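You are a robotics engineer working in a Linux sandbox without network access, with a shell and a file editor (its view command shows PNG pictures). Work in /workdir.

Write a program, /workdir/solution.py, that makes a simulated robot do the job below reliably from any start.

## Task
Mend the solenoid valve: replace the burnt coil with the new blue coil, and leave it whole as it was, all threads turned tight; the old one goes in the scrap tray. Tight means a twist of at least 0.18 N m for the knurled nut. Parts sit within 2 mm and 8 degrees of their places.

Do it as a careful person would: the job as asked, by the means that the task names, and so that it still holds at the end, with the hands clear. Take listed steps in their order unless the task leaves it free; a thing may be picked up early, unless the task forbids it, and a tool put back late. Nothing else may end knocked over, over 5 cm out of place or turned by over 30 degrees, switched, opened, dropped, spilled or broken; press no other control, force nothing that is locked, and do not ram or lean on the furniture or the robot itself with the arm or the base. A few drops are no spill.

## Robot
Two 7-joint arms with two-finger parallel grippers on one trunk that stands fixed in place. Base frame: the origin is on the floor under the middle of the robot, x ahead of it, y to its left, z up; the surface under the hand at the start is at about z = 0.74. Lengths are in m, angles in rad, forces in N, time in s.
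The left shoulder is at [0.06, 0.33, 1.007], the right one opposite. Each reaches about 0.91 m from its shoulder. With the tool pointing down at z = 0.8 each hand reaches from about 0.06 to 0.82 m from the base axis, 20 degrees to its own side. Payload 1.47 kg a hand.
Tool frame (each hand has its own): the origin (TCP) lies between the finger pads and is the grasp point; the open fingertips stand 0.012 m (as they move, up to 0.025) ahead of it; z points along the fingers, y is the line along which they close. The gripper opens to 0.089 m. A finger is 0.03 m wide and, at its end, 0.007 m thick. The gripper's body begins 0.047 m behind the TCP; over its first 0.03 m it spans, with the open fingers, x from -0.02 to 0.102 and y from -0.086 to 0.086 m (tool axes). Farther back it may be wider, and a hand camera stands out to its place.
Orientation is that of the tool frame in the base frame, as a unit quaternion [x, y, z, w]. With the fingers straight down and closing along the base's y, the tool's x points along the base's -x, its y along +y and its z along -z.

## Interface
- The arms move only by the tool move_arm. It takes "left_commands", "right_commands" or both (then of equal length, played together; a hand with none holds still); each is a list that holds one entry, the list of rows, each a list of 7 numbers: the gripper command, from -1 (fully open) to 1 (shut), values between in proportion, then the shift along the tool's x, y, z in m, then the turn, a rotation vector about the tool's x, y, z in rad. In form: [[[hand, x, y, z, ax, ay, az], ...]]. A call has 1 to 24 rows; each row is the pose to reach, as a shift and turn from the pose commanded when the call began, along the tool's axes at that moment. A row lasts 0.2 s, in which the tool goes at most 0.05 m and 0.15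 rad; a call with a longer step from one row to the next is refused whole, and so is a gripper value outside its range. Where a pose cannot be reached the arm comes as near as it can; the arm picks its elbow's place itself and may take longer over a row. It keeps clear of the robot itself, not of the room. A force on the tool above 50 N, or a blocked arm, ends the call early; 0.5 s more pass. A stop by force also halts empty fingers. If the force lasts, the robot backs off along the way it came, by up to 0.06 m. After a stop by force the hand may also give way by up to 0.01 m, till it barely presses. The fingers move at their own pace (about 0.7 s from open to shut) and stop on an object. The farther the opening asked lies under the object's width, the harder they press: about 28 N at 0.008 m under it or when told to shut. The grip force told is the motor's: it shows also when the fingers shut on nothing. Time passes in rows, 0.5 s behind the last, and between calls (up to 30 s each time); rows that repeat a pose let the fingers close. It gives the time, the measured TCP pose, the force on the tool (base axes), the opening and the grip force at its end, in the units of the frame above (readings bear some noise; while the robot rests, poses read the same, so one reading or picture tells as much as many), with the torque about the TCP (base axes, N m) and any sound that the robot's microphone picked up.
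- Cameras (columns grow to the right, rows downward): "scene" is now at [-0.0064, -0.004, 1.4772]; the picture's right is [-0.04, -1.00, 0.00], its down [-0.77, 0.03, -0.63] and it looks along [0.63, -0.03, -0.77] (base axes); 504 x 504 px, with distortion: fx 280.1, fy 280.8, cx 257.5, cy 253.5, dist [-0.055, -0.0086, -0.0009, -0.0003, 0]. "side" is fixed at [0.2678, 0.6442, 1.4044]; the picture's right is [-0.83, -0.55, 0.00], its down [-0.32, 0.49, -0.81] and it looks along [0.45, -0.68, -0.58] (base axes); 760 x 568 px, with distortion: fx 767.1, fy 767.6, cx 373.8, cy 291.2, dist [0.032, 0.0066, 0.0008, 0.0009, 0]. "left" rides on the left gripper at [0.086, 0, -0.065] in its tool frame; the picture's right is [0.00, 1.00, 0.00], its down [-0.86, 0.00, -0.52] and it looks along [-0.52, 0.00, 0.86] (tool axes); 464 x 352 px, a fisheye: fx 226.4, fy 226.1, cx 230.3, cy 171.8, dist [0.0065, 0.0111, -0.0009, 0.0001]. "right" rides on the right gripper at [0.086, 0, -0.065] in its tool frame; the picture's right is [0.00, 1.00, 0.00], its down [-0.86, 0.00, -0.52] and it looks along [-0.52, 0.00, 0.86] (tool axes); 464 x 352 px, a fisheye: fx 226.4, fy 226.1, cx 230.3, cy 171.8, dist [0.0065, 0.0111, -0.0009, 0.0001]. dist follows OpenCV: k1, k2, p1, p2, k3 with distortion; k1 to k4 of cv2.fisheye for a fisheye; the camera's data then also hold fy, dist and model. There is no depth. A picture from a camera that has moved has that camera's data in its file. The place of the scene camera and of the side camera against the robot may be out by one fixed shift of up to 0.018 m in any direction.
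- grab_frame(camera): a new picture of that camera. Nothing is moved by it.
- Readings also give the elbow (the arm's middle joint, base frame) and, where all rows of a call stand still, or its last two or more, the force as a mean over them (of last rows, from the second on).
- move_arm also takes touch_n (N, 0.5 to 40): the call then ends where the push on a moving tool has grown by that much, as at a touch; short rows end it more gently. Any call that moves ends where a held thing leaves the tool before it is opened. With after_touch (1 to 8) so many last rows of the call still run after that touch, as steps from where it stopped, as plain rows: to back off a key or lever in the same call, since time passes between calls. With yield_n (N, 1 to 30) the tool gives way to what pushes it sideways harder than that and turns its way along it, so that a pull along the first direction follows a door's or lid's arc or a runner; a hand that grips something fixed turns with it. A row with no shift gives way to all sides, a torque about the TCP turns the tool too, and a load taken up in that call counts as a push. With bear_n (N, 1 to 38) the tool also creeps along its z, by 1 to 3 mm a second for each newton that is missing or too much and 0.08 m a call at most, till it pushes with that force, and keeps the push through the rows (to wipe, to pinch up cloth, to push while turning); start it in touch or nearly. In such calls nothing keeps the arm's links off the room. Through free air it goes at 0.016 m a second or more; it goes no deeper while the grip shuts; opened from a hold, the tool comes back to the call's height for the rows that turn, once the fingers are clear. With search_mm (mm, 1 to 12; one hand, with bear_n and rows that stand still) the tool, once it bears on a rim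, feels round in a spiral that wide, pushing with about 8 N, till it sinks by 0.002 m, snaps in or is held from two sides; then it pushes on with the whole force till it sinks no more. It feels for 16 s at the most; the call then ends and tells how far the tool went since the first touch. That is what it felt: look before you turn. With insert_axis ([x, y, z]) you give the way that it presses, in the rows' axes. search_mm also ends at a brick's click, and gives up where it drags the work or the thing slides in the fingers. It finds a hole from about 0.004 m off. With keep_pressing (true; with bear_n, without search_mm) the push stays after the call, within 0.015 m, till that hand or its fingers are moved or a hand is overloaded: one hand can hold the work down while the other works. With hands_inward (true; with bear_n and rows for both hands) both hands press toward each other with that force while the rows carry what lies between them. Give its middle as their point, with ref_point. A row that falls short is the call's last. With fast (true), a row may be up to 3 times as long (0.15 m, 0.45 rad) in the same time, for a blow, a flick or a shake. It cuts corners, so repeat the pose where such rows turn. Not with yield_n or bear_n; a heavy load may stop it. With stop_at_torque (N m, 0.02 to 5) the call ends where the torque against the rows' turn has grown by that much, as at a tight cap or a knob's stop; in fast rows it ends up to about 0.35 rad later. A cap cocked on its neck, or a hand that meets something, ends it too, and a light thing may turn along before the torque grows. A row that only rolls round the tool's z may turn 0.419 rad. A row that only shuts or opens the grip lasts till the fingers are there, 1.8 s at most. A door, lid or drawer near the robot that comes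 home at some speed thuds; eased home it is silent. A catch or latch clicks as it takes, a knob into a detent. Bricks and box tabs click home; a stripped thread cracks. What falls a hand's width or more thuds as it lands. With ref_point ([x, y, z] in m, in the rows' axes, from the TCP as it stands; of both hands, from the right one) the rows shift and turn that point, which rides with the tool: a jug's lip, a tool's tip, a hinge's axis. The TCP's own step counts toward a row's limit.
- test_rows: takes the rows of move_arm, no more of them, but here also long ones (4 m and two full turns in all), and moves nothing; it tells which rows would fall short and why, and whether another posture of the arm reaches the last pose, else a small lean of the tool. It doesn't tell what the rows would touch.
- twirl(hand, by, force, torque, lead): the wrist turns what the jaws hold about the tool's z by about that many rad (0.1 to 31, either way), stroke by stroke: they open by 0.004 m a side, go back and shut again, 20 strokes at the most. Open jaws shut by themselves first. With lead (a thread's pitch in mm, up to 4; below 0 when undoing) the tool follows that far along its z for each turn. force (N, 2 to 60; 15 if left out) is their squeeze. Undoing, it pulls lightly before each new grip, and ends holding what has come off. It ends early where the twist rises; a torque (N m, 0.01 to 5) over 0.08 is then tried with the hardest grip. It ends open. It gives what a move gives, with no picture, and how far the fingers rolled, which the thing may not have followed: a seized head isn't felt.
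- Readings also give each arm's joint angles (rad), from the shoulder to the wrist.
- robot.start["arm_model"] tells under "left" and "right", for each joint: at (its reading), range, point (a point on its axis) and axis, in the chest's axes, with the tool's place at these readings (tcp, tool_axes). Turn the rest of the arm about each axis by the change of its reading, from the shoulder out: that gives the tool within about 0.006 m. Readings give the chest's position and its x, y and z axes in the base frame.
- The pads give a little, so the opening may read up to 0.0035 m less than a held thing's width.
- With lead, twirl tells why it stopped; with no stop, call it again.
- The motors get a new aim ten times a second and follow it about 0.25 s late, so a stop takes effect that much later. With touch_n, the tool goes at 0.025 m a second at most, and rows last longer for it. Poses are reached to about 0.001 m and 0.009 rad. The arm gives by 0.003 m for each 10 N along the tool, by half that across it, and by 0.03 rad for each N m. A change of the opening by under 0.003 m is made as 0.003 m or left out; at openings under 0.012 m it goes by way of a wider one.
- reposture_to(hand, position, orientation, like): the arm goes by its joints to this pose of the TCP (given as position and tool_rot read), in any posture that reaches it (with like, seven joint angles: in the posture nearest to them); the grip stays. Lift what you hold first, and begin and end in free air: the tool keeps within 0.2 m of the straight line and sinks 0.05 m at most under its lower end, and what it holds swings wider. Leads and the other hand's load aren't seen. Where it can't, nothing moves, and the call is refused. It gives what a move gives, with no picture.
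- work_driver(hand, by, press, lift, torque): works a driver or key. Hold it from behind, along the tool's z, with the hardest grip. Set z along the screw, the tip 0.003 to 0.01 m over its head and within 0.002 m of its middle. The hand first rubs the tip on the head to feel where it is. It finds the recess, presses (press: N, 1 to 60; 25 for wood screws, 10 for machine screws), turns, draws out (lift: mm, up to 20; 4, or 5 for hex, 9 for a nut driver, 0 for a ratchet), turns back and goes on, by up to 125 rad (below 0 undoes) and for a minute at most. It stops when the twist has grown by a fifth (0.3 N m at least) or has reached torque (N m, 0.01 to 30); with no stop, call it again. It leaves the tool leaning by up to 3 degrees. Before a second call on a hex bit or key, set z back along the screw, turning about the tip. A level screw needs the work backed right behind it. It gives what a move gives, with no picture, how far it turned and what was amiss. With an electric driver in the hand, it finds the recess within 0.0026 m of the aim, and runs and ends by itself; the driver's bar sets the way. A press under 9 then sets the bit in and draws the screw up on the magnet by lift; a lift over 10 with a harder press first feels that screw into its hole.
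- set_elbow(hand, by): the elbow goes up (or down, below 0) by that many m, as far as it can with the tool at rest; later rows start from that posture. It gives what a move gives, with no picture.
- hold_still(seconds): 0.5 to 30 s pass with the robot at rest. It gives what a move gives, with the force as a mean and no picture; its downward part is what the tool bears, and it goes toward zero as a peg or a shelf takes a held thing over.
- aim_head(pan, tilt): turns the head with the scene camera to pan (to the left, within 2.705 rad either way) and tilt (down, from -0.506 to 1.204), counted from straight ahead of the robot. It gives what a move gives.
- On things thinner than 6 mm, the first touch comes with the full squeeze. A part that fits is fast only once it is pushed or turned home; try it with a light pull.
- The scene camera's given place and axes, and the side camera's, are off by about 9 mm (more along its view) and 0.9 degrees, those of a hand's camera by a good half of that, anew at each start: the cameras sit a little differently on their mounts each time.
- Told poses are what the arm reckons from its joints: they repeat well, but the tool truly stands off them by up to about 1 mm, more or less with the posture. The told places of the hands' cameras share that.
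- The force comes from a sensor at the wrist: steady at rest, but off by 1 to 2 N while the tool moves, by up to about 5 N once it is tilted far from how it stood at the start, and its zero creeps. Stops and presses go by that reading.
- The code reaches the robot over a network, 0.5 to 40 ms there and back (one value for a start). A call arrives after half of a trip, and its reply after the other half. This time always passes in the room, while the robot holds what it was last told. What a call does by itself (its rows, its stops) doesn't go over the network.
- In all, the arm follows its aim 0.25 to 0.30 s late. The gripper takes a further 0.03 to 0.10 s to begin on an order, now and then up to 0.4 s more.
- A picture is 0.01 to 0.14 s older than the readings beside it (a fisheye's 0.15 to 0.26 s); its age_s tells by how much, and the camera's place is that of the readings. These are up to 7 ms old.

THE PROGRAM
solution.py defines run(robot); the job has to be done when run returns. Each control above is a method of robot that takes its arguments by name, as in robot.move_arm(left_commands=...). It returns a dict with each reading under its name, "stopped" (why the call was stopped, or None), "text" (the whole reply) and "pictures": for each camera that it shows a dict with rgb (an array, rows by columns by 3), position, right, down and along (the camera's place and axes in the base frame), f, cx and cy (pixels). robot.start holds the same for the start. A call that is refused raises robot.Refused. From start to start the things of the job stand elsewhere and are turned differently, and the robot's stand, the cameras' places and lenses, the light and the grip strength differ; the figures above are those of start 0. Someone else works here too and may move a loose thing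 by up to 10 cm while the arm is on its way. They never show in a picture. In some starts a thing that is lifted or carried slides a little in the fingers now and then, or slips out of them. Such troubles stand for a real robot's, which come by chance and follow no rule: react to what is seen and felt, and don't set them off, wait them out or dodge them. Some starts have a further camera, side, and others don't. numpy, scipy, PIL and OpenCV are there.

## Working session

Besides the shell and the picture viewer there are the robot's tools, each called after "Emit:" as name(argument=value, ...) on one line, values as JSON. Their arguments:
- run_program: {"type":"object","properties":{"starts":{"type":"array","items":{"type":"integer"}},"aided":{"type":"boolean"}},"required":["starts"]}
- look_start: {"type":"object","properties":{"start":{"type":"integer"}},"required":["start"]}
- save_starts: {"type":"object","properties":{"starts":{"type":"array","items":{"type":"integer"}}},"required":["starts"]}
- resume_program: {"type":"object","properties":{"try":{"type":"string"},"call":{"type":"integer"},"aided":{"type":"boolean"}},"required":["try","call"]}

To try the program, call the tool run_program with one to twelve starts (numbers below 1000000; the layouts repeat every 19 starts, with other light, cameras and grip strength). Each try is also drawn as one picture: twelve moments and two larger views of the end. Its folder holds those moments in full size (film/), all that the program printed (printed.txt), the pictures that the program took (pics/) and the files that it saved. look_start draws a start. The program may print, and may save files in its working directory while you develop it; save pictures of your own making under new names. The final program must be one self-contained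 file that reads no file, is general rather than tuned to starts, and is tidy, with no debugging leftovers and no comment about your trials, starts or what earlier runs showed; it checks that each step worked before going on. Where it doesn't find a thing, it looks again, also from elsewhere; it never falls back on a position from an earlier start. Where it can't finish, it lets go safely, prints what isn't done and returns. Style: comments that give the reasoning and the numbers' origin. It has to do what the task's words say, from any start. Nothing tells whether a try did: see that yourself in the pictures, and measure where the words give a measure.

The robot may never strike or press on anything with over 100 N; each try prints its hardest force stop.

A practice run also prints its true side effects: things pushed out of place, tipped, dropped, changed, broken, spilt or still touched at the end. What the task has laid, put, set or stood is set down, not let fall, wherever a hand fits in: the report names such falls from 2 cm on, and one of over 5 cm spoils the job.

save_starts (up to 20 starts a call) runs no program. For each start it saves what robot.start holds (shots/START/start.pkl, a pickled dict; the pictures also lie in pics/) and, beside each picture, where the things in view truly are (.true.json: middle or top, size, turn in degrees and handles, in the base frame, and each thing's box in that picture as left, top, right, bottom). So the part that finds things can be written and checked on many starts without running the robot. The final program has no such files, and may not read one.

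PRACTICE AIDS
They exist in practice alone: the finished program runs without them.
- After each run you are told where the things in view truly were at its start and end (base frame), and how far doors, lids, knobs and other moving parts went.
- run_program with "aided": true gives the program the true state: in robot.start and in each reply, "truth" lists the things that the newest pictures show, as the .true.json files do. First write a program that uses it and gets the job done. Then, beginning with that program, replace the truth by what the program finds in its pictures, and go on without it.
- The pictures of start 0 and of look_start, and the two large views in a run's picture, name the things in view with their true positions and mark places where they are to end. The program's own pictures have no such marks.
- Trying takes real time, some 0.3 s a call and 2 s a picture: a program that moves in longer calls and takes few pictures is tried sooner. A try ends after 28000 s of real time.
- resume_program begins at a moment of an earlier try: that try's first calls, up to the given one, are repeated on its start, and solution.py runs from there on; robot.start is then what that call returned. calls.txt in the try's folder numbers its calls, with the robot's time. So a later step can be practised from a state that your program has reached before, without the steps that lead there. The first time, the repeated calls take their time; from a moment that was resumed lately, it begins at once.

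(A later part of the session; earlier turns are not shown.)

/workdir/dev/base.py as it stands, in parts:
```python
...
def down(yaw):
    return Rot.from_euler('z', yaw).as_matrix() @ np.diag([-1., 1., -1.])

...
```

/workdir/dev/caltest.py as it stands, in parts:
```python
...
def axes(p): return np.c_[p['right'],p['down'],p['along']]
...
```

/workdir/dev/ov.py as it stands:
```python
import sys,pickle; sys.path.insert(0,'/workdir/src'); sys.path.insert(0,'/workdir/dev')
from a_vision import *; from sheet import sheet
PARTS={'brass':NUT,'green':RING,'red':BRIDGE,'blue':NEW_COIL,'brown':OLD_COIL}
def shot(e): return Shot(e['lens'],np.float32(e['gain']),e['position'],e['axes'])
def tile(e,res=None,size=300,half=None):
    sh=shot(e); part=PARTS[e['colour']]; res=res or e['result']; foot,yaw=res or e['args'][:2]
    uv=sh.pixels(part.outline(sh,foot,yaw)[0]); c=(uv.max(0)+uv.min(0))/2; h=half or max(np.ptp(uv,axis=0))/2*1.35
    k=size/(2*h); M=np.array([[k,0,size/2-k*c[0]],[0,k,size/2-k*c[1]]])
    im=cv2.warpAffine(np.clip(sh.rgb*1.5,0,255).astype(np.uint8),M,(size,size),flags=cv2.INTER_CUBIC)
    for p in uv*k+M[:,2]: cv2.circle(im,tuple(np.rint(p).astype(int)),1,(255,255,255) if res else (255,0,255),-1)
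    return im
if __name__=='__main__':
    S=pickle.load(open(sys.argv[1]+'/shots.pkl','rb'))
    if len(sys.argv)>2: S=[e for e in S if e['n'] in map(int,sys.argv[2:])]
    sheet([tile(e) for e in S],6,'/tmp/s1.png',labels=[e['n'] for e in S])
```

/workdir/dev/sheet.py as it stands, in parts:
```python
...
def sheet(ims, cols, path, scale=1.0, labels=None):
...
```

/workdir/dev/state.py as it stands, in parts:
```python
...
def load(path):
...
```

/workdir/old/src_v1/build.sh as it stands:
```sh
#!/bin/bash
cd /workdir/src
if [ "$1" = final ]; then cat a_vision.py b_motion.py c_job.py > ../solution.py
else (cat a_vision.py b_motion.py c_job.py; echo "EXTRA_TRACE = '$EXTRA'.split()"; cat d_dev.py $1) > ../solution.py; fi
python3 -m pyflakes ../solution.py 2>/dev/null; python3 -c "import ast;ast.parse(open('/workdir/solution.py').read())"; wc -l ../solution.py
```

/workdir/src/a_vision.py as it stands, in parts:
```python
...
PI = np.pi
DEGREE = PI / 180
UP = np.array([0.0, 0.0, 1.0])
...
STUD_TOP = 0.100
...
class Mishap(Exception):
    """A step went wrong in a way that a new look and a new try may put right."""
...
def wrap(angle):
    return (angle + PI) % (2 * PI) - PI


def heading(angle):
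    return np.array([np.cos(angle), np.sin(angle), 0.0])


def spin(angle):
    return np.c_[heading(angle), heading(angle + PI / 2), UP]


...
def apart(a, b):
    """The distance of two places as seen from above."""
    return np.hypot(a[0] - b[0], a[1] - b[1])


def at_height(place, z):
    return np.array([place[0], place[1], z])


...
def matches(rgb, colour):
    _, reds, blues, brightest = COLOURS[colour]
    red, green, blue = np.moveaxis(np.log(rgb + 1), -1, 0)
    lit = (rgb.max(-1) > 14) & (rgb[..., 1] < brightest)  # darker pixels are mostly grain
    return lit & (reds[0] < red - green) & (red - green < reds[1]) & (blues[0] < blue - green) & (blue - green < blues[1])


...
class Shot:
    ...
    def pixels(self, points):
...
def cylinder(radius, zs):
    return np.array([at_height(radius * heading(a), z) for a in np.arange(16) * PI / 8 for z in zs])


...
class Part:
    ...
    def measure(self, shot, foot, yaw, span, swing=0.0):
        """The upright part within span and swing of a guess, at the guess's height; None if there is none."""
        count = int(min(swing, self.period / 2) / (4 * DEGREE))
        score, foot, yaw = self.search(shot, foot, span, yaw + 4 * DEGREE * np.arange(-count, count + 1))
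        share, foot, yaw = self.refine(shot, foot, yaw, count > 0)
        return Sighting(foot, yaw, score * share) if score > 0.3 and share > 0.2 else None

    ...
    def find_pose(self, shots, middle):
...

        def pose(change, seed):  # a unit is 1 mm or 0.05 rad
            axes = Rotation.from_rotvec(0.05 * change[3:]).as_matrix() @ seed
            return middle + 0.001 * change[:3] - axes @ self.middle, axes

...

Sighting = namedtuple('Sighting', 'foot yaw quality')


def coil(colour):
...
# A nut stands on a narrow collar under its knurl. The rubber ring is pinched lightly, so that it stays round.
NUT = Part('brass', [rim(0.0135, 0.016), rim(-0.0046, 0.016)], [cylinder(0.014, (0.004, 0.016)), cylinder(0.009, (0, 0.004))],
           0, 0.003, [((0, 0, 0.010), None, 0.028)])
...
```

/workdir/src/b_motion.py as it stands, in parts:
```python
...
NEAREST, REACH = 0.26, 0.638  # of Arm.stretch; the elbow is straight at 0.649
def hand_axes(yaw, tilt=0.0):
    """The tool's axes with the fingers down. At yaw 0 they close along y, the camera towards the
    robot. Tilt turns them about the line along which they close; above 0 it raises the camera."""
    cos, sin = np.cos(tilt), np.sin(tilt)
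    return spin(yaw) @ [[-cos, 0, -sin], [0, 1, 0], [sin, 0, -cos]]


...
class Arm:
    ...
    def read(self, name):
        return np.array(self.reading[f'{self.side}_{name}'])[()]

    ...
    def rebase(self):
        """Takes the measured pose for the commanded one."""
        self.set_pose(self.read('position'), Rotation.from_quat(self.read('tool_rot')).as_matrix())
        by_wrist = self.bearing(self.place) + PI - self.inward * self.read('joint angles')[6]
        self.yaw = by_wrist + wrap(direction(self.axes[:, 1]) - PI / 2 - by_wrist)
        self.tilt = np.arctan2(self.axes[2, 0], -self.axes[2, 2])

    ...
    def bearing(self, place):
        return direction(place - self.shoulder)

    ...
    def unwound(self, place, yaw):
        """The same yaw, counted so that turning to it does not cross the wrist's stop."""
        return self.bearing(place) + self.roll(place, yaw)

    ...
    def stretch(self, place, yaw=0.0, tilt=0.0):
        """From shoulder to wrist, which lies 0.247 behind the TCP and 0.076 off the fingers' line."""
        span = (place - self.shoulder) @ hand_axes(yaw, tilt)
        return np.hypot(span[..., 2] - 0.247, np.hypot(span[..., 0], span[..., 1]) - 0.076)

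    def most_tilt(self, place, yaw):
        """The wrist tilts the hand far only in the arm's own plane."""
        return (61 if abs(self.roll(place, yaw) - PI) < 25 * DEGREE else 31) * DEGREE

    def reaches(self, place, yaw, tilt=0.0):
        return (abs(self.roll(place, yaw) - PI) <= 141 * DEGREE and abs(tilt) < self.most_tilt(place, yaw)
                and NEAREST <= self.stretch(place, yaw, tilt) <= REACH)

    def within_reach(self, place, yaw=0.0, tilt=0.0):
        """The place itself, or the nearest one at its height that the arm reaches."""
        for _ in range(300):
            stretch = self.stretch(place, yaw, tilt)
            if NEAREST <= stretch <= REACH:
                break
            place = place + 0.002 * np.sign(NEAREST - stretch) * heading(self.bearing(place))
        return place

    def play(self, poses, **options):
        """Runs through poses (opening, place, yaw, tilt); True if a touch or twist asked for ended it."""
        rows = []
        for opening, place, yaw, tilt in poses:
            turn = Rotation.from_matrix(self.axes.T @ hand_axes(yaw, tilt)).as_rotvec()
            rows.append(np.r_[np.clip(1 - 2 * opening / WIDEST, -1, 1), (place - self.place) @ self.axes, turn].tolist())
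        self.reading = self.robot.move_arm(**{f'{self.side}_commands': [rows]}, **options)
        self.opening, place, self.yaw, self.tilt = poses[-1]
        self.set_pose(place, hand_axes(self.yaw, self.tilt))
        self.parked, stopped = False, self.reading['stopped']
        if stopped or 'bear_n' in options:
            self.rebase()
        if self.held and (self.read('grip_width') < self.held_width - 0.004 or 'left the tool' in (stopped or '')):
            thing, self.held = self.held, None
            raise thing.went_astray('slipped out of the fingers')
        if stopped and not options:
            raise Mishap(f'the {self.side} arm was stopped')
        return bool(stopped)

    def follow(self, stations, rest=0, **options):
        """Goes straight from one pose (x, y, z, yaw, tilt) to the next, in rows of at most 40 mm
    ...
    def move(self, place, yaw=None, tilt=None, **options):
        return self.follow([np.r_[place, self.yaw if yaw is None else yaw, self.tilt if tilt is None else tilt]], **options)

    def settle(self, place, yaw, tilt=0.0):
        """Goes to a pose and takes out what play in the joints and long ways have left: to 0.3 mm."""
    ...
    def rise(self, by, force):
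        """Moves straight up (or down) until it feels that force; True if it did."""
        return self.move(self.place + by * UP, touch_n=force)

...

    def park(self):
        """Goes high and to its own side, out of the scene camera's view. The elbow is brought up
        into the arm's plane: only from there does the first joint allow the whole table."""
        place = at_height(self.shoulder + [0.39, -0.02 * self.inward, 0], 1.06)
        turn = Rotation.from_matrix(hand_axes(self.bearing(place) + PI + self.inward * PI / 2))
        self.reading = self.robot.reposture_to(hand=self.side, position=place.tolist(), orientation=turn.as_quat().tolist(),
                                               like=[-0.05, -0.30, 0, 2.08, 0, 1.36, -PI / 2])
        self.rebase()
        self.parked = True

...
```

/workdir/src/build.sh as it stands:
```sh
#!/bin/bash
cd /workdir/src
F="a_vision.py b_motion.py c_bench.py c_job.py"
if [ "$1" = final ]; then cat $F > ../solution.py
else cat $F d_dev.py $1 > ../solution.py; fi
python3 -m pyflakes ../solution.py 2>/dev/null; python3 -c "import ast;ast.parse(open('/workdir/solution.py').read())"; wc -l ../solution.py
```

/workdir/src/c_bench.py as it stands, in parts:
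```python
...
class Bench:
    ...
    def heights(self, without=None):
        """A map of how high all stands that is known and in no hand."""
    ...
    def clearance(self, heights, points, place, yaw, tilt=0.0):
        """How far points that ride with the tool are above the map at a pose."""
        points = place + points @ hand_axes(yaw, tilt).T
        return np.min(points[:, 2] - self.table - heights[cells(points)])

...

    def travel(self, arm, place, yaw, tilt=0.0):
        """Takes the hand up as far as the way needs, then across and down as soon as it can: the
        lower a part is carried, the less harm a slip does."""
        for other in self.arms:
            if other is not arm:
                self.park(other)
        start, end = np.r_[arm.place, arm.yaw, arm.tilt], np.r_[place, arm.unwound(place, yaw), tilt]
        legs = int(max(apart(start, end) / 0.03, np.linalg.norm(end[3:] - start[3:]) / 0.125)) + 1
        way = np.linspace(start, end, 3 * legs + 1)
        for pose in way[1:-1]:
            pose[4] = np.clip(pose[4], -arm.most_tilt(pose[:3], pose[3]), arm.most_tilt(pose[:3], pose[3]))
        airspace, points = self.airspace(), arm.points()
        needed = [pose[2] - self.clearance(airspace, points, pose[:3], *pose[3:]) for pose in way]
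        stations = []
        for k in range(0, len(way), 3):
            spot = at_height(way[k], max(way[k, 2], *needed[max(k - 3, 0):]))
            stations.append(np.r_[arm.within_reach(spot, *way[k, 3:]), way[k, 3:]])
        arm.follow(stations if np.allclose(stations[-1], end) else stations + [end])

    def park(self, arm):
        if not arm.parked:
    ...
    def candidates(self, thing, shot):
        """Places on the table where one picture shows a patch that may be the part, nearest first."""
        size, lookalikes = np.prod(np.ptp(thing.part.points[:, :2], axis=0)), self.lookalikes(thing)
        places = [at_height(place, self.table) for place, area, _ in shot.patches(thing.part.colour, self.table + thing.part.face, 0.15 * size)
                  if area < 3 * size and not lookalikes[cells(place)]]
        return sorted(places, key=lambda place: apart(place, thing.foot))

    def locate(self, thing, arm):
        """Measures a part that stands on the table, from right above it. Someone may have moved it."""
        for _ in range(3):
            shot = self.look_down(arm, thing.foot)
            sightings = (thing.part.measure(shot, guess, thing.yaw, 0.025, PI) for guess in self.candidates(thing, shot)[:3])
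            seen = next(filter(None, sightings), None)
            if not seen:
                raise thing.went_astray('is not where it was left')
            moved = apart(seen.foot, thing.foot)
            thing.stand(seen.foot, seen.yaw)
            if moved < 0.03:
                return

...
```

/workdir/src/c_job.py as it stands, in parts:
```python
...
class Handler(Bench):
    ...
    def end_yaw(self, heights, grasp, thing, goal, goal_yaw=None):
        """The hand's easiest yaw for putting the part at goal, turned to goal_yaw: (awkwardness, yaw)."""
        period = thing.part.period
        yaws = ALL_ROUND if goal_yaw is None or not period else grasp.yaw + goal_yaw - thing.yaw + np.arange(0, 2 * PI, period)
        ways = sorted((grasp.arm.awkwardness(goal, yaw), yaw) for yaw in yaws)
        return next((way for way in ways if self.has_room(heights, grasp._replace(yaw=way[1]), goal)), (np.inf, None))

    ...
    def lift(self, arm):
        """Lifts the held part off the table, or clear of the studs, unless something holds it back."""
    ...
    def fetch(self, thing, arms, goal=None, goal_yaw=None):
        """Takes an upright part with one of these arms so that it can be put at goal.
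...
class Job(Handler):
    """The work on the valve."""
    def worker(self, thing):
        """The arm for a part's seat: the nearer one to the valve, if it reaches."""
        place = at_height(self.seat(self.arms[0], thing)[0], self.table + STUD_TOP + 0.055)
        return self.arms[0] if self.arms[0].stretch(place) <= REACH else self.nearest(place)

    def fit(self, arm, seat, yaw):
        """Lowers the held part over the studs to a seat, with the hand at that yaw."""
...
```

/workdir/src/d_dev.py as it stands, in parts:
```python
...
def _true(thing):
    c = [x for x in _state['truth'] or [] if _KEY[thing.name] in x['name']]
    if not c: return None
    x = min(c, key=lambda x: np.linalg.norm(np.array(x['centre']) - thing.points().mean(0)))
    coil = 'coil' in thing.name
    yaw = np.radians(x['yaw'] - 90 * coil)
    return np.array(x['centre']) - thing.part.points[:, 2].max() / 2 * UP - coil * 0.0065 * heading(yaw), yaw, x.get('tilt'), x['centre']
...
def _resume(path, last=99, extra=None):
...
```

View /workdir/runs/028_start1/film.png

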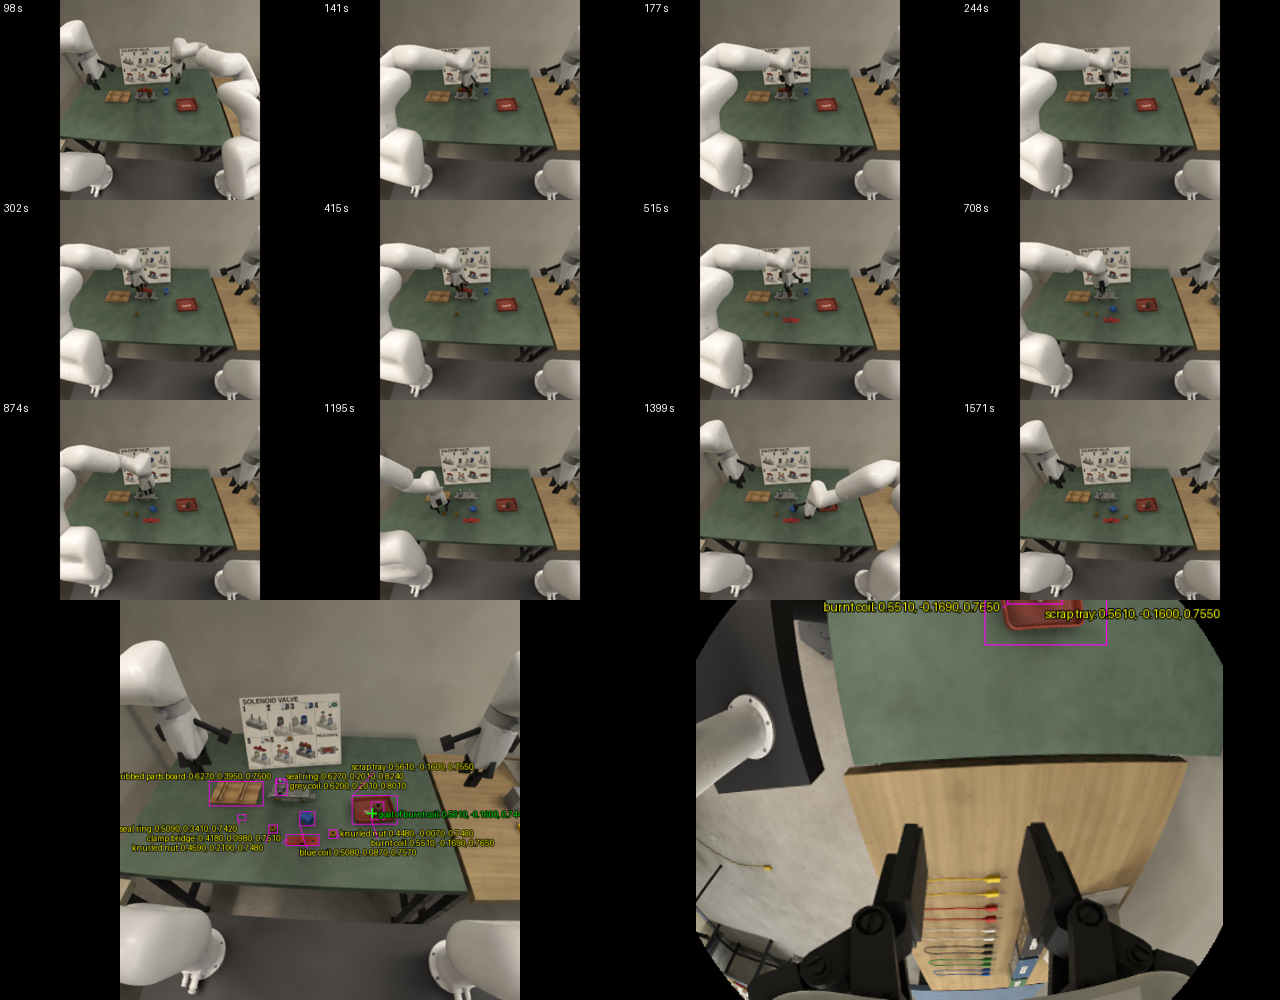

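```bash
cd /workdir && cat > /tmp/x1.py <<'E'
def _extra(job):
    def test():
        arm = job.arms[0]
        job.park(job.arms[1])
        for xy in ((0.45, 0.0), (0.47, 0.27), (0.58, 0.35)):
          for roll in (60, 90, 135, 180, 225, 270):
            arm.parked = False; job.park(arm)
            place = np.r_[xy, job.table + 0.085]
            yaw = arm.bearing(place) + roll * DEGREE
            out = []
            try:
                job.travel(arm, place + 0.03 * UP, yaw)
                for tilt in (-30, 60, 0):
                    arm.move(place, tilt=tilt * DEGREE)
                    q = arm.read('joint angles')
                    out.append(f"{tilt}: q2 {q[2]:.2f} q4 {q[4]:.2f} q5 {q[5]:.2f} q6 {q[6]:.1f} ez {arm.read('elbow')[2]:.2f} s {arm.stretch(place, yaw, tilt * DEGREE):.2f}" + ' SHORT' * int(np.linalg.norm(arm.read('position') - place) > 0.004))
            except Mishap as e: out.append(str(e))
            print(xy, roll, ' | '.join(out))
    return [('test', test)]
_resume('/workdir/runs/024_start1/state_73.pkl', -1, _extra)
E
src/build.sh /tmp/x1.py
```

```text
1599 ../solution.py
```

Emit:
resume_program(try="024_start1", call=73, aided=true)

```text
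start 1: the program ran to its end; ended at 398 s after 137 calls; force stops 0; side effects: none; picture: runs/029_start1/film.png
truly, at the start (base frame, m): grey coil middle [0.62, 0.201, 0.801], turned -90.0 degrees; blue coil middle [0.687, 0.003, 0.761], turned -109.0 degrees; clamp bridge middle [0.627, 0.165, 0.838], turned -90.0 degrees; knurled nut middle [0.627, 0.201, 0.84], turned -90.0 degrees; knurled nut middle [0.627, 0.129, 0.84], turned -90.0 degrees; burnt coil middle [0.62, 0.129, 0.801], turned -90.0 degrees; scrap tray inside top [0.561, -0.16, 0.744], turned -83.0 degrees; scrap tray middle [0.561, -0.16, 0.755], turned -83.0 degrees
truly, at the end (base frame, m): grey coil middle [0.62, 0.201, 0.801], turned -90.0 degrees; blue coil middle [0.687, 0.003, 0.761], turned -109.0 degrees; clamp bridge middle [0.627, 0.165, 0.838], turned -90.0 degrees; knurled nut middle [0.627, 0.201, 0.84], turned -90.0 degrees; knurled nut middle [0.627, 0.129, 0.84], turned -90.0 degrees; burnt coil middle [0.62, 0.129, 0.801], turned -90.0 degrees; scrap tray inside top [0.561, -0.16, 0.744], turned -83.0 degrees; ribbed parts board middle [0.627, 0.395, 0.75], turned -90.0 degrees; scrap tray middle [0.561, -0.16, 0.755], turned -83.0 degrees
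0 q5 0.79 q6 0.2 ez 1.26 s 0.44
(0.45, 0.0) 225 -30: q2 0.48 q4 0.04 q5 1.34 q6 0.7 ez 1.20 s 0.54 | 60: q2 0.11 q4 -1.77 q5 0.90 q6 2.6 ez 1.27 s 0.33 | 0: q2 0.37 q4 -0.18 q5 0.77 q6 0.9 ez 1.27 s 0.44
(0.45, 0.0) 270 -30: q2 0.64 q4 0.31 q5 0.87 q6 1.2 ez 1.25 s 0.45 | 60: q2 0.17 q4 -1.02 q5 1.46 q6 2.5 ez 1.21 s 0.48 | 0: q2 0.41 q4 -0.20 q5 0.77 q6 1.7 ez 1.27 s 0.44
(0.47, 0.27) 60 -30: q2 0.09 q4 -0.96 q5 0.60 q6 -1.1 ez 1.30 s 0.29 | 60: q2 0.09 q4 0.56 q5 1.62 q6 -2.7 ez 1.21 s 0.50 | 0: q2 0.08 q4 -0.01 q5 0.66 q6 -2.1 ez 1.30 s 0.34
(0.47, 0.27) 90 -30: q2 0.16 q4 -0.70 q5 0.91 q6 -0.8 ez 1.29 s 0.36 | 60: q2 0.07 q4 0.90 q5 1.33 q6 -2.6 ez 1.25 s 0.40 | 0: q2 0.12 q4 -0.02 q5 0.65 q6 -1.6 ez 1.30 s 0.34
(0.47, 0.27) 135 -30: q2 0.19 q4 -0.38 q5 1.25 q6 -0.4 ez 1.26 s 0.44 | 60: q2 -0.00 q4 1.73 q5 0.93 q6 -2.7 ez 1.29 s 0.24 | 0: q2 0.19 q4 -0.02 q5 0.66 q6 -0.8 ez 1.30 s 0.34
(0.47, 0.27) 180 -30: q2 0.19 q4 -0.07 q5 1.35 q6 0.1 ez 1.25 s 0.48 | 60: q2 -0.07 q4 -0.00 q5 -1.35 q6 0.0 ez 1.24 s 0.20 | 0: q2 -0.02 q4 -0.00 q5 0.66 q6 0.0 ez 1.30 s 0.34
(0.47, 0.27) 225 -30: q2 0.23 q4 0.24 q5 1.21 q6 0.5 ez 1.26 s 0.44 | 60: q2 0.43 q4 -1.74 q5 0.97 q6 2.7 ez 1.29 s 0.24 | 0: q2 0.22 q4 -0.03 q5 0.65 q6 0.8 ez 1.30 s 0.34
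(0.47, 0.27) 270 -30: q2 0.24 q4 0.63 q5 0.89 q6 0.9 ez 1.29 s 0.36 | 60: q2 0.35 q4 -1.02 q5 1.45 q6 2.7 ez 1.25 s 0.40 | 0: q2 0.33 q4 -0.03 q5 0.65 q6 1.6 ez 1.30 s 0.34
(0.58, 0.35) 60 -30: q2 -0.23 q4 -0.80 q5 0.60 q6 -1.3 ez 1.27 s 0.40 | 60: q2 0.22 q4 0.51 q5 1.77 q6 -2.5 ez 1.12 s 0.60 | 0: q2 0.03 q4 -0.01 q5 0.77 q6 -2.1 ez 1.26 s 0.45
(0.58, 0.35) 90 -30: q2 -0.11 q4 -0.58 q5 0.96 q6 -1.0 ez 1.25 s 0.46 | 60: q2 0.31 q4 0.80 q5 1.29 q6 -2.4 ez 1.20 s 0.49 | 0: q2 0.06 q4 -0.03 q5 0.78 q6 -1.6 ez 1.26 s 0.45
(0.58, 0.35) 135 -30: q2 -0.06 q4 -0.28 q5 1.38 q6 -0.5 ez 1.21 s 0.55 | 60: q2 0.51 q4 1.68 q5 0.72 q6 -2.6 ez 1.26 s 0.33 | 0: q2 0.06 q4 -0.03 q5 0.78 q6 -0.8 ez 1.26 s 0.45
(0.58, 0.35) 180 -30: q2 -0.00 q4 0.00 q5 1.57 q6 0.0 ez 1.18 s 0.58 | 60: q2 -0.01 q4 -0.00 q5 -1.07 q6 0.0 ez 1.23 s 0.30 | 0: q2 0.03 q4 -0.01 q5 0.77 q6 0.0 ez 1.26 s 0.45
(0.58, 0.35) 225 -30: q2 0.08 q4 0.27 q5 1.39 q6 0.6 ez 1.21 s 0.55 | 60: q2 -0.49 q4 -1.69 q5 0.72 q6 2.6 ez 1.26 s 0.33 | 0: q2 -0.04 q4 0.02 q5 0.78 q6 0.8 ez 1.26 s 0.45
(0.58, 0.35) 270 -30: q2 0.13 q4 0.57 q5 0.96 q6 1.0 ez 1.25 s 0.46 | 60: q2 -0.26 q4 -0.83 q5 1.30 q6 2.4 ez 1.20 s 0.49 | 0: q2 -0.02 q4 0.01 q5 0.78 q6 1.6 ez 1.26 s 0.45
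The valve is mended.
```

```bash
cd /workdir && cat > /tmp/x1.py <<'E'
_steps = Job.steps
def _test(job):
    thing = job.new_coil
    arm = job.worker(thing)
    seat, yaw = job.seat(arm, thing)
    grasp = job.fetch(thing, [arm], seat, yaw)
    yaw = arm.unwound(seat, job.end_yaw(job.heights(), grasp, thing, seat, yaw)[1])
    def place(z, yaw): return at_height(seat, z) - hand_axes(yaw) @ arm.offset
    def tr():
        job.robot.grab_frame(camera=arm.side); t = _true(thing); return f'{wrap(t[1] - PI) / DEGREE:.0f} tilt {t[2]} z {(t[0][2] - 0.78) * 1000:.0f}'
    job.travel(arm, place(job.table + STUD_TOP + 0.01, yaw), yaw)
    arm.settle(place(job.table + STUD_TOP + 0.005, yaw), yaw)
    arm.rise(seat[2] + 0.012 - thing.foot[2], 5)
    for d in (0, 2, 4, -2, -4, 6, -6, 8, -8, 0):
        y = yaw + d * DEGREE
        arm.settle(place(seat[2] + 0.011, y), y); f0 = arm.read('ft_force')
        arm.rise(-0.015, 3)
        print(d, 'high %.1f' % (1000 * (thing.foot[2] - seat[2])), np.round(arm.read('ft_force') - f0, 1), tr())
        arm.move(at_height(arm.place, place(seat[2] + 0.011, y)[2]))
    for d in (10, -10):
        y = yaw + d * DEGREE
        arm.settle(place(seat[2] + 0.011, y), y)
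        arm.rise(-0.015, 3)
        print('sweep from', d, 'high %.1f' % (1000 * (thing.foot[2] - seat[2])), tr())
        for k in range(4):
            z = thing.foot[2]
            arm.play([(arm.opening, place(z, v), v, 0.0) for v in np.linspace(arm.yaw, arm.yaw - np.sign(d) * 4 * DEGREE, 7)[1:]], bear_n=3)
            print('  ', '%.1f' % ((arm.yaw - yaw) / DEGREE), 'high %.1f' % (1000 * (thing.foot[2] - seat[2])), arm.read('ft_force'), arm.read('ft_torque'), tr())
        arm.move(at_height(arm.place, place(seat[2] + 0.011, y)[2]))
    job.lift(arm)
Job.steps = lambda self: _steps(self)[:8] + [('t', lambda: _test(self))]
E
src/build.sh /tmp/x1.py
```

```text
1610 ../solution.py
```

Emit:
run_program(starts=[3], aided=true)

```text
start 3: the program ran to its end; ended at 667 s after 523 calls; force stops 0; side effects: none; picture: runs/030_start3/film.png
truly, at the start (base frame, m): grey coil middle [0.57, 0.101, 0.801], turned -90.0 degrees; blue coil middle [0.447, 0.031, 0.761], turned 175.0 degrees; clamp bridge middle [0.577, 0.065, 0.838], turned -90.0 degrees; knurled nut middle [0.577, 0.101, 0.84], turned -90.0 degrees; knurled nut middle [0.577, 0.029, 0.84], turned -90.0 degrees; burnt coil middle [0.57, 0.029, 0.801], turned -90.0 degrees; scrap tray inside top [0.581, -0.215, 0.744], turned -97.0 degrees; ribbed parts board middle [0.577, 0.295, 0.75], turned -90.0 degrees; scrap tray middle [0.581, -0.215, 0.755], turned -97.0 degrees
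truly, at the end (base frame, m): grey coil middle [0.57, 0.101, 0.801], turned -90.0 degrees; blue coil middle [0.407, -0.072, 0.761], turned -87.0 degrees; seal ring middle [0.577, 0.101, 0.824], turned -90.0 degrees; seal ring middle [0.443, 0.281, 0.742], turned -67.0 degrees; clamp bridge middle [0.321, 0.05, 0.751], turned -90.0 degrees; knurled nut middle [0.439, 0.21, 0.748], turned -81.0 degrees; knurled nut middle [0.42, 0.141, 0.748], turned -11.0 degrees; burnt coil middle [0.576, -0.221, 0.765], turned -104.0 degrees; scrap tray inside top [0.581, -0.215, 0.744], turned -97.0 degrees; ribbed parts board middle [0.577, 0.295, 0.75], turned -90.0 degrees; scrap tray middle [0.581, -0.215, 0.755], turned -97.0 degrees
0 high 6.3 [0.1 1.1 0.5] 2 tilt 0 z 6
2 high 7.6 [-1.3  2.  -1.1] 5 tilt 1 z 8
4 high 9.1 [-1.6  1.7 -0.1] 7 tilt 1 z 9
-2 high 2.1 [-0.8  1.1 -1.4] 1 tilt 0 z 2
-4 high 6.9 [-0.5  1.7 -1.1] 1 tilt 0 z 7
6 high 7.7 [0.8 0.8 0.4] 11 tilt 0 z 8
-6 high 7.7 [ 1.5 -0.7 -1.3] -1 tilt 0 z 8
8 high 7.6 [ 0.3  0.8 -0.1] 14 tilt 1 z 8
-8 high 6.0 [-0.8  0.4  0.3] -2 tilt 1 z 6
0 high 7.1 [-0.4  0.6  1.9] 5 tilt 1 z 8
sweep from 10 high 7.3 15 tilt 1 z 8
   6.2 high 7.1 [-0.3 -0.2  1. ] [ 0.03 -0.07  0.01] 12 tilt 1 z 8
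   2.2 high 7.3 [ 0.9 -0.6  1. ] [0.05 0.03 0.01] 8 tilt 1 z 8
   -1.8 high 6.8 [ 1.2 -1.4 -0.1] [-0.01 -0.02 -0.03] 4 tilt 1 z 7
   -5.8 high 4.3 [ 0.8 -0.5 -1.4] [ 0.07 -0.04 -0.01] 0 tilt 1 z 4
sweep from -10 high 7.4 -4 tilt 0 z 8
   -5.7 high 4.8 [-0.2 -1.8 -0.8] [0.01 0.   0.03] 0 tilt 1 z 5
   -3.0 high 1.5 [-0.1  0.1  2.6] [ 0.1   0.11 -0.68] 2 tilt 1 z 2
   1.1 high 1.5 [ 1.4 -1.1  0.5] [ 0.09  0.03 -0.61] 2 tilt 0 z 2
   5.5 high 1.4 [ 1.9 -1.   2.8] [ 0.05 -0.01 -0.57] 2 tilt 0 z 2
The valve is mended.
```

```bash
cd /workdir && python3 - <<'E'
s=open('/tmp/x1.py').read()
i=s.index("    for d in (0, 2"); j=s.index("    job.lift(arm)")
s=s[:i]+'''    def st(): return '%.1f' % ((arm.yaw - yaw) / DEGREE) + ' high %.1f ' % (1000 * (thing.foot[2] - seat[2])) + f"{arm.read('ft_force')} {arm.read('ft_torque')} tilt {np.degrees(np.arccos(-arm.axes[2,2])):.1f} {np.round((thing.foot - seat)[:2] * 1000, 1)} | " + tr()
    for opts in (dict(bear_n=8, yield_n=1), dict(bear_n=8)):
      print(opts)
      for d in (0, 1.5, -2, -4, -6):
        y = yaw + d * DEGREE
        arm.settle(place(seat[2] + 0.011, y), y)
        arm.rise(-0.015, 3)
        print(d, st())
        arm.move(arm.place, rest=7, **opts)
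        print('    ', st())
        arm.move(at_height(arm.place, place(seat[2] + 0.011, y)[2]))
    for d in (8, -8, 7, -9):
        y = yaw + d * DEGREE
        arm.settle(place(seat[2] + 0.011, y), y)
        arm.rise(-0.015, 3)
        print('sweep from', d, st())
        out = []
        for k in range(1, 15):
            v = y - np.sign(d) * k * 1.25 * DEGREE
            arm.play([(arm.opening, place(thing.foot[2], v), v, 0.0)] * 3, bear_n=4)
            out.append('%.1f/%.2f' % (1000 * (thing.foot[2] - seat[2]), arm.read('ft_torque')[2]))
            if thing.foot[2] - seat[2] < 0.005: break
        print('  ', *out, st())
        arm.move(arm.place, rest=7, bear_n=8, yield_n=1)
        print('    ', st())
        arm.move(at_height(arm.place, place(seat[2] + 0.011, y)[2]))
'''+s[j:]
open('/tmp/x1.py','w').write(s)
E
src/build.sh /tmp/x1.py
```

```text
1620 ../solution.py
```

Emit:
run_program(starts=[3], aided=true)

```text
start 3: the program ran to its end; ended at 880 s after 724 calls; force stops 0; side effects: none; picture: runs/031_start3/film.png
truly, at the start (base frame, m): grey coil middle [0.57, 0.101, 0.801], turned -90.0 degrees; blue coil middle [0.447, 0.031, 0.761], turned 175.0 degrees; clamp bridge middle [0.577, 0.065, 0.838], turned -90.0 degrees; knurled nut middle [0.577, 0.101, 0.84], turned -90.0 degrees; knurled nut middle [0.577, 0.029, 0.84], turned -90.0 degrees; burnt coil middle [0.57, 0.029, 0.801], turned -90.0 degrees; scrap tray inside top [0.581, -0.215, 0.744], turned -97.0 degrees; ribbed parts board middle [0.577, 0.295, 0.75], turned -90.0 degrees; scrap tray middle [0.581, -0.215, 0.755], turned -97.0 degrees
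truly, at the end (base frame, m): grey coil middle [0.57, 0.101, 0.801], turned -90.0 degrees; blue coil middle [0.405, -0.069, 0.761], turned -90.0 degrees; seal ring middle [0.577, 0.101, 0.825], turned -90.0 degrees; seal ring middle [0.461, 0.27, 0.742], turned -69.0 degrees; clamp bridge middle [0.32, 0.05, 0.751], turned -90.0 degrees; knurled nut middle [0.421, 0.211, 0.748], turned -86.0 degrees; knurled nut middle [0.421, 0.139, 0.748], turned -77.0 degrees; burnt coil middle [0.574, -0.222, 0.765], turned -105.0 degrees; scrap tray inside top [0.581, -0.215, 0.744], turned -97.0 degrees; ribbed parts board middle [0.577, 0.295, 0.75], turned -90.0 degrees; scrap tray middle [0.581, -0.215, 0.755], turned -97.0 degrees
tilt 0 z 2
     -3.8 high 0.0 [-0.8 -0.9  5.8] [-0.1  -0.01 -0.01] tilt 0.2 [ 0.8 -0.1] | -1 tilt 0 z 0
-6 -5.9 high 6.5 [ 3.1 -3.9 -2.4] [-0.04 -0.09  0.06] tilt 0.2 [-0.1 -0.1] | -2 tilt 1 z 6
     -6.0 high 0.0 [-0.7 -0.8  6.1] [ 0.02 -0.07  0.08] tilt 0.9 [ 0.6 -0.5] | -2 tilt 0 z 0
{'bear_n': 8}
0 -0.1 high 6.9 [ 1.4 -3.7 -1.6] [ 0.08  0.03 -0.04] tilt 0.3 [-0.3 -0.1] | 2 tilt 0 z 7
     0.1 high 6.4 [-1.1 -2.7  5.6] [ 0.    0.17 -0.21] tilt 0.5 [-0.3  0.1] | 2 tilt 0 z 6
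1.5 1.6 high 7.9 [ 0.4 -2.3 -1.5] [ 0.09 -0.01 -0.02] tilt 0.3 [-0.3 -0.1] | 2 tilt 0 z 8
     1.4 high 6.9 [-2.9  0.5  6.6] [ 0.19  0.19 -0.14] tilt 0.5 [-0.1 -0.5] | 2 tilt 0 z 7
-2 -1.7 high 0.3 [ 0.2 -3.4 -2. ] [-0.01  0.01  0.05] tilt 0.1 [ 0.1 -0.4] | 0 tilt 0 z 0
     -1.9 high 0.1 [-6.9 -0.1  8.1] [ 0.09  0.17 -0.06] tilt 0.0 [ 0.3 -0.4] | 0 tilt 0 z 0
-4 -4.1 high 7.6 [-0.7 -2.8 -0.5] [ 0.07  0.02 -0.01] tilt 0.2 [ 0.1 -0.1] | -1 tilt 0 z 7
     -3.6 high 0.2 [-3.3 -3.4  6.7] [0.11 0.07 0.05] tilt 0.3 [0.1 0.1] | 0 tilt 0 z 0
-6 -6.0 high 10.2 [ 0.7 -3.7 -1.9] [ 0.04  0.   -0.01] tilt 0.4 [-0.2  0.2] | -2 tilt 1 z 10
     -5.9 high 0.7 [-2.2 -3.9  4.8] [-0.02  0.09  0.13] tilt 0.3 [ 0.  -0.2] | -2 tilt 2 z 1
sweep from 8 7.8 high 11.4 [ 0.1 -3.6 -1.7] [ 0.04 -0.04  0.  ] tilt 0.2 [0.3 0.2] | 11 tilt 1 z 11
   9.7/0.00 8.1/-0.01 7.7/0.02 7.8/0.01 7.7/0.01 7.4/-0.01 7.0/-0.06 6.5/-0.03 4.2/-0.01 -3.2 high 4.2 [ 2.2 -4.   0.9] [ 0.06 -0.17 -0.01] tilt 0.1 [-0.1  0.1] | 0 tilt 1 z 4
     -3.0 high 0.7 [ 0.  -1.1  6.9] [ 0.1  -0.15 -0.02] tilt 0.8 [-0.   0.2] | 1 tilt 2 z 1
sweep from -8 -7.7 high 10.8 [ 3.2 -2.1 -2.2] [ 0.05 -0.06 -0.01] tilt 0.3 [0.1 0.7] | -2 tilt 1 z 10
   8.5/0.01 6.8/-0.02 4.7/-0.08 -4.3 high 4.7 [4.8 0.4 1.2] [ 0.19 -0.05 -0.08] tilt 0.3 [0.2 0.2] | 1 tilt 1 z 4
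     -4.2 high 1.0 [0.4 0.5 5.5] [ 0.22 -0.06 -0.13] tilt 0.5 [0.  0.5] | 1 tilt 0 z 0
sweep from 7 6.6 high 4.6 [ 1.  -1.6 -1.3] [ 0.1   0.03 -0.01] tilt 0.3 [-1.1 -1.2] | 2 tilt 0 z 4
   1.5/-0.01 5.7 high 1.5 [-0.4 -3.  -0.5] [ 0.06  0.03 -0.01] tilt 0.1 [-0.2 -1.2] | 1 tilt 0 z 1
     5.8 high 0.9 [-0.5 -0.6  6.1] [0.11 0.19 0.02] tilt 0.3 [-0.4 -1.5] | 1 tilt 0 z 0
sweep from -9 -9.1 high 10.7 [ 2.9 -2.4 -1.6] [ 0.04 -0.05 -0.01] tilt 0.1 [-0.1  0.1] | -3 tilt 1 z 9
   8.4/0.03 5.7/0.00 3.5/-0.01 -5.4 high 3.5 [ 3.1 -3.2  0.3] [ 0.05 -0.09 -0.01] tilt 0.1 [-0.1  0.1] | 1 tilt 1 z 2
     -5.3 high 1.4 [ 0.3 -0.2  5.4] [ 0.01 -0.11  0.  ] tilt 0.4 [-0.4 -0.1] | 1 tilt 0 z 0
The valve is mended.
```

```bash
cd /workdir && cat > dev/pv.py <<'E'
import sys,pickle,glob; sys.path.insert(0,'/workdir/src'); sys.path.insert(0,'/workdir/dev')
from a_vision import *; from sheet import sheet
from ov import shot, PARTS
def tiles(e,res=None,size=220):
    part=PARTS[e['colour']]; _,foot,axes=res or e['result']; out=[]
    for s in e['shots']:
        sh=shot(s); mid=foot+axes@part.middle; c=sh.pixels(mid); h=sh.lens['f']*(part.radius+.012)/np.linalg.norm(mid-sh.position)
        k=size/(2*h); M=np.array([[k,0,size/2-k*c[0]],[0,k,size/2-k*c[1]]])
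        rgb=cv2.warpAffine(sh.rgb,M,(size,size),flags=cv2.INTER_CUBIC); im=np.clip(rgb*1.5,0,255).astype(np.uint8)
        cv2.drawContours(im,cv2.findContours(matches(np.maximum(rgb,0),part.colour).astype(np.uint8),cv2.RETR_LIST,cv2.CHAIN_APPROX_NONE)[0],-1,(255,0,255),1)
        for so in part.solids: cv2.polylines(im,[cv2.convexHull(np.int32(sh.pixels(foot+so@axes.T)*k+M[:,2]))],True,(255,255,255),1)
        out.append(im)
    return out
if __name__=='__main__':
    T,L=[],[]
    for a in sys.argv[1:]:
        d,*ns=a.split(':')
        for e in pickle.load(open(d+'/poses.pkl','rb')):
            if not ns or str(e['n']) in ns: t=tiles(e); T+=t; L+=[e['n']]*len(t)
    sheet(T,8,'/tmp/s1.png',labels=L)
E
python3 dev/pv.py runs/027_start10:682:726:767:848 runs/027_start9:355:660:532 runs/027_start2:372
```

```text
(no output)
```

View /tmp/s1.png

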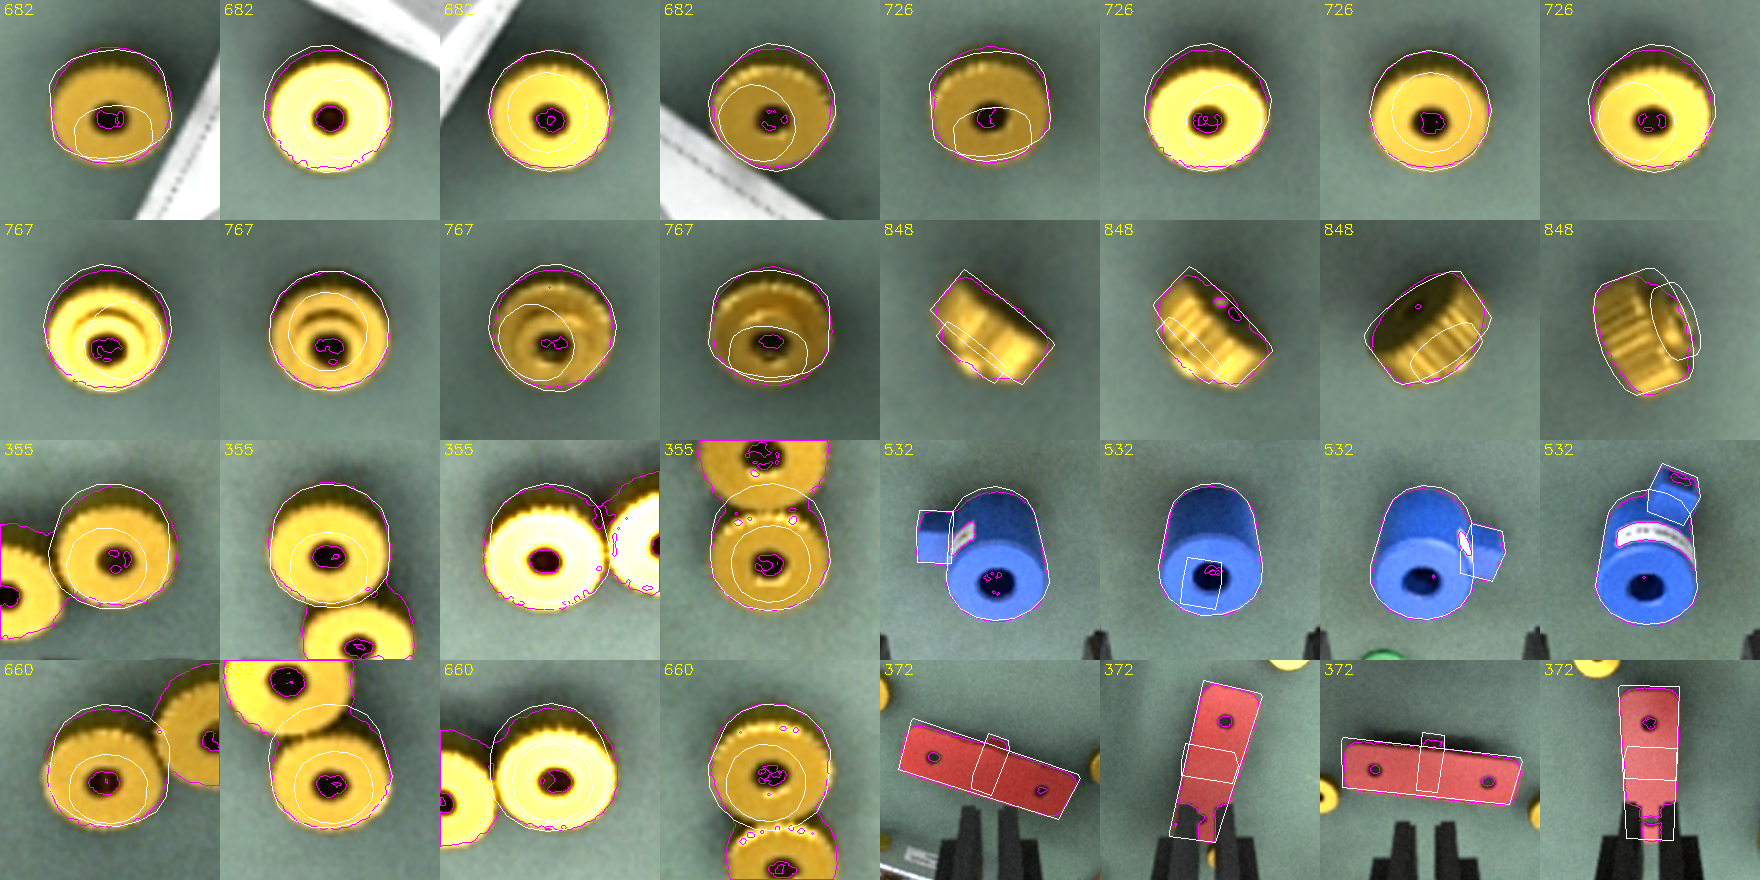

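```bash
cd /workdir && cat > dev/ed.py <<'E'
A,B,C,J,D='/workdir/src/a_vision.py','/workdir/src/b_motion.py','/workdir/src/c_bench.py','/workdir/src/c_job.py','/workdir/src/d_dev.py'
def sub(p, a, b):
    s=open(p).read(); assert s.count(a)==1, (s.count(a), a)
    open(p,'w').write(s.replace(a,b))
def between(p, a, z, b):
    s=open(p).read(); assert s.count(a)==1, (s.count(a), a)
    i=s.index(a); j=s.index(z,i+len(a))
    open(p,'w').write(s[:i]+b+s[j:])
E
PYTHONPATH=dev python3 - <<'E'
from ed import *
between(A,"        def pose(change, seed):","\n\nSighting =",'''        def pose(change, seed):  # a shift, a turn about z and, if given, about y and x; a unit is 1 mm or 0.05 rad
            axes = Rotation.from_rotvec(0.05 * np.r_[change[3:], 0, 0][2::-1]).as_matrix() @ seed
            return middle + 0.001 * change[:3] - axes @ self.middle, axes

        def misfit(change, seed):
            (foot, axes), overlaps = pose(change, seed), []
            for shot, zoom, origin, mask in windows:
                drawn = np.zeros((96, 96), np.uint8)
                for solid in self.solids:
                    corners = np.int32(16 * (zoom * shot.pixels(foot + solid @ axes.T) + origin))
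                    cv2.fillConvexPoly(drawn, cv2.convexHull(corners), 1, shift=4)
                overlaps.append(np.sum(mask & drawn) / max(np.sum(mask | drawn), 1))
            return 1 - np.mean(overlaps)

        def improve(change, seed, rounds):
            simplex = change + np.vstack([0 * change, 4 * np.eye(len(change))])
            found = minimize(misfit, change, (seed,), 'Nelder-Mead', options=dict(initial_simplex=simplex, maxfev=rounds))
            return found.fun, found.x, seed

        # It most likely lies square, on any of its six sides. A slant has to fit clearly better.
        square = []
        for face in Rotation.from_rotvec(PI / 2 * np.array([(0, 0, 0), (2, 0, 0), (1, 0, 0), (-1, 0, 0), (0, 1, 0), (0, -1, 0)])).as_matrix():
            seeds = sorted((spin(yaw) @ face for yaw in np.arange(24) * PI / 12), key=lambda seed: misfit(np.zeros(4), seed))
            square += [improve(np.zeros(4), seed, 120) for seed in seeds[:2]]
        square.sort(key=lambda fit: fit[0])
        slanted = [improve(np.r_[change, 0, 0], seed, 300) for _, change, seed in square[:6]]
        least, change, seed = min(square + slanted, key=lambda fit: fit[0] + 0.04 * (len(fit[1]) > 4))
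        return 1 - least, *pose(change, seed)
''')
sub(A,"[cylinder(0.014, (0.004, 0.016)), cylinder(0.009, (0, 0.004))]","[cylinder(0.0135, (0.004, 0.016)), cylinder(0.0088, (0, 0.004))]")
between(B,"    def most_tilt(","    def within_reach(",'''    def reaches(self, place, yaw, tilt=0.0):
        """The wrist is singular where the fingers line up with the forearm, which hangs the steeper
        the nearer the wrist is. So they may tilt freely to the side, but outward only far out."""
        stretch, outward = self.stretch(place, yaw, tilt), hand_axes(yaw, tilt)[:, 2] @ heading(self.bearing(place))
        return abs(self.roll(place, yaw) - PI) <= 141 * DEGREE and NEAREST + max(outward, 0) / 1.7 <= stretch <= REACH

''')
sub(B,'''        self.parked, stopped = False, self.reading['stopped']
        if stopped or 'bear_n' in options:
            self.rebase()
''','''        self.parked, stopped = False, self.reading['stopped']
        turn = Rotation.from_matrix(self.axes).inv() * Rotation.from_quat(self.read('tool_rot'))
        short = np.linalg.norm(self.read('position') - place) > 0.008 or turn.magnitude() > 0.07
        if stopped or short or 'bear_n' in options:
            self.rebase()
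''')
sub(B,'''        if stopped and not options:
            raise Mishap(f'the {self.side} arm was stopped')''','''        if (stopped or short) and not options:
            raise Mishap(f'the {self.side} arm did not get where it was sent')''')
between(C,"    def travel(","    def park(",'''    def travel(self, arm, place, yaw, tilt=0.0):
        """Takes the hand up as far as the way needs, then across and down as soon as it can: the
        lower a part is carried, the less harm a slip does. On the way the fingers point down."""
        for other in self.arms:
            if other is not arm:
                self.park(other)
        start, end = np.r_[arm.place, arm.yaw, arm.tilt], np.r_[place, arm.unwound(place, yaw), tilt]
        corners, way = [start, np.r_[start[:4], 0], np.r_[end[:4], 0], end], [start]
        for a, b in zip(corners, corners[1:]):
            legs = int(np.ceil(max(apart(a, b) / 0.03, np.linalg.norm(b[3:] - a[3:]) / 0.125) - 0.1))
            way += [np.r_[arm.within_reach(pose[:3], *pose[3:]), pose[3:]] for pose in np.linspace(a, b, 3 * legs + 1)[1:]]
        airspace, points = self.airspace(), arm.points()
        needed = [pose[2] - self.clearance(airspace, points, pose[:3], *pose[3:]) for pose in way]
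        stations = []
        for k in range(0, len(way), 3):
            spot = at_height(way[k], max(way[k][2], *needed[max(k - 3, 0):]))
            stations.append(np.r_[arm.within_reach(spot, *way[k][3:]), way[k][3:]])
        arm.follow(stations if np.allclose(stations[-1], end) else stations + [end])

''')
sub(C,'''            sightings = (thing.part.measure(shot, guess, thing.yaw, 0.025, PI) for guess in self.candidates(thing, shot)[:3])
''','''            guesses = [(thing.foot, 0.008)] + [(place, 0.025) for place in self.candidates(thing, shot)[:3]]
            sightings = (thing.part.measure(shot, guess, thing.yaw, span, PI) for guess, span in guesses)
''')
E
sed -n '/def park/,/def nearest/p' src/c_bench.py
```

```text
    def park(self, arm):
        if not arm.parked:
            arm.move(arm.within_reach(at_height(arm.place, max(arm.place[2], self.table + 0.18)), arm.yaw, arm.tilt))
            arm.move(arm.within_reach(at_height(arm.place - 0.08 * heading(arm.bearing(arm.place)), self.table + 0.28)), tilt=0.0)
            arm.park()

    def nearest(self, place):
```

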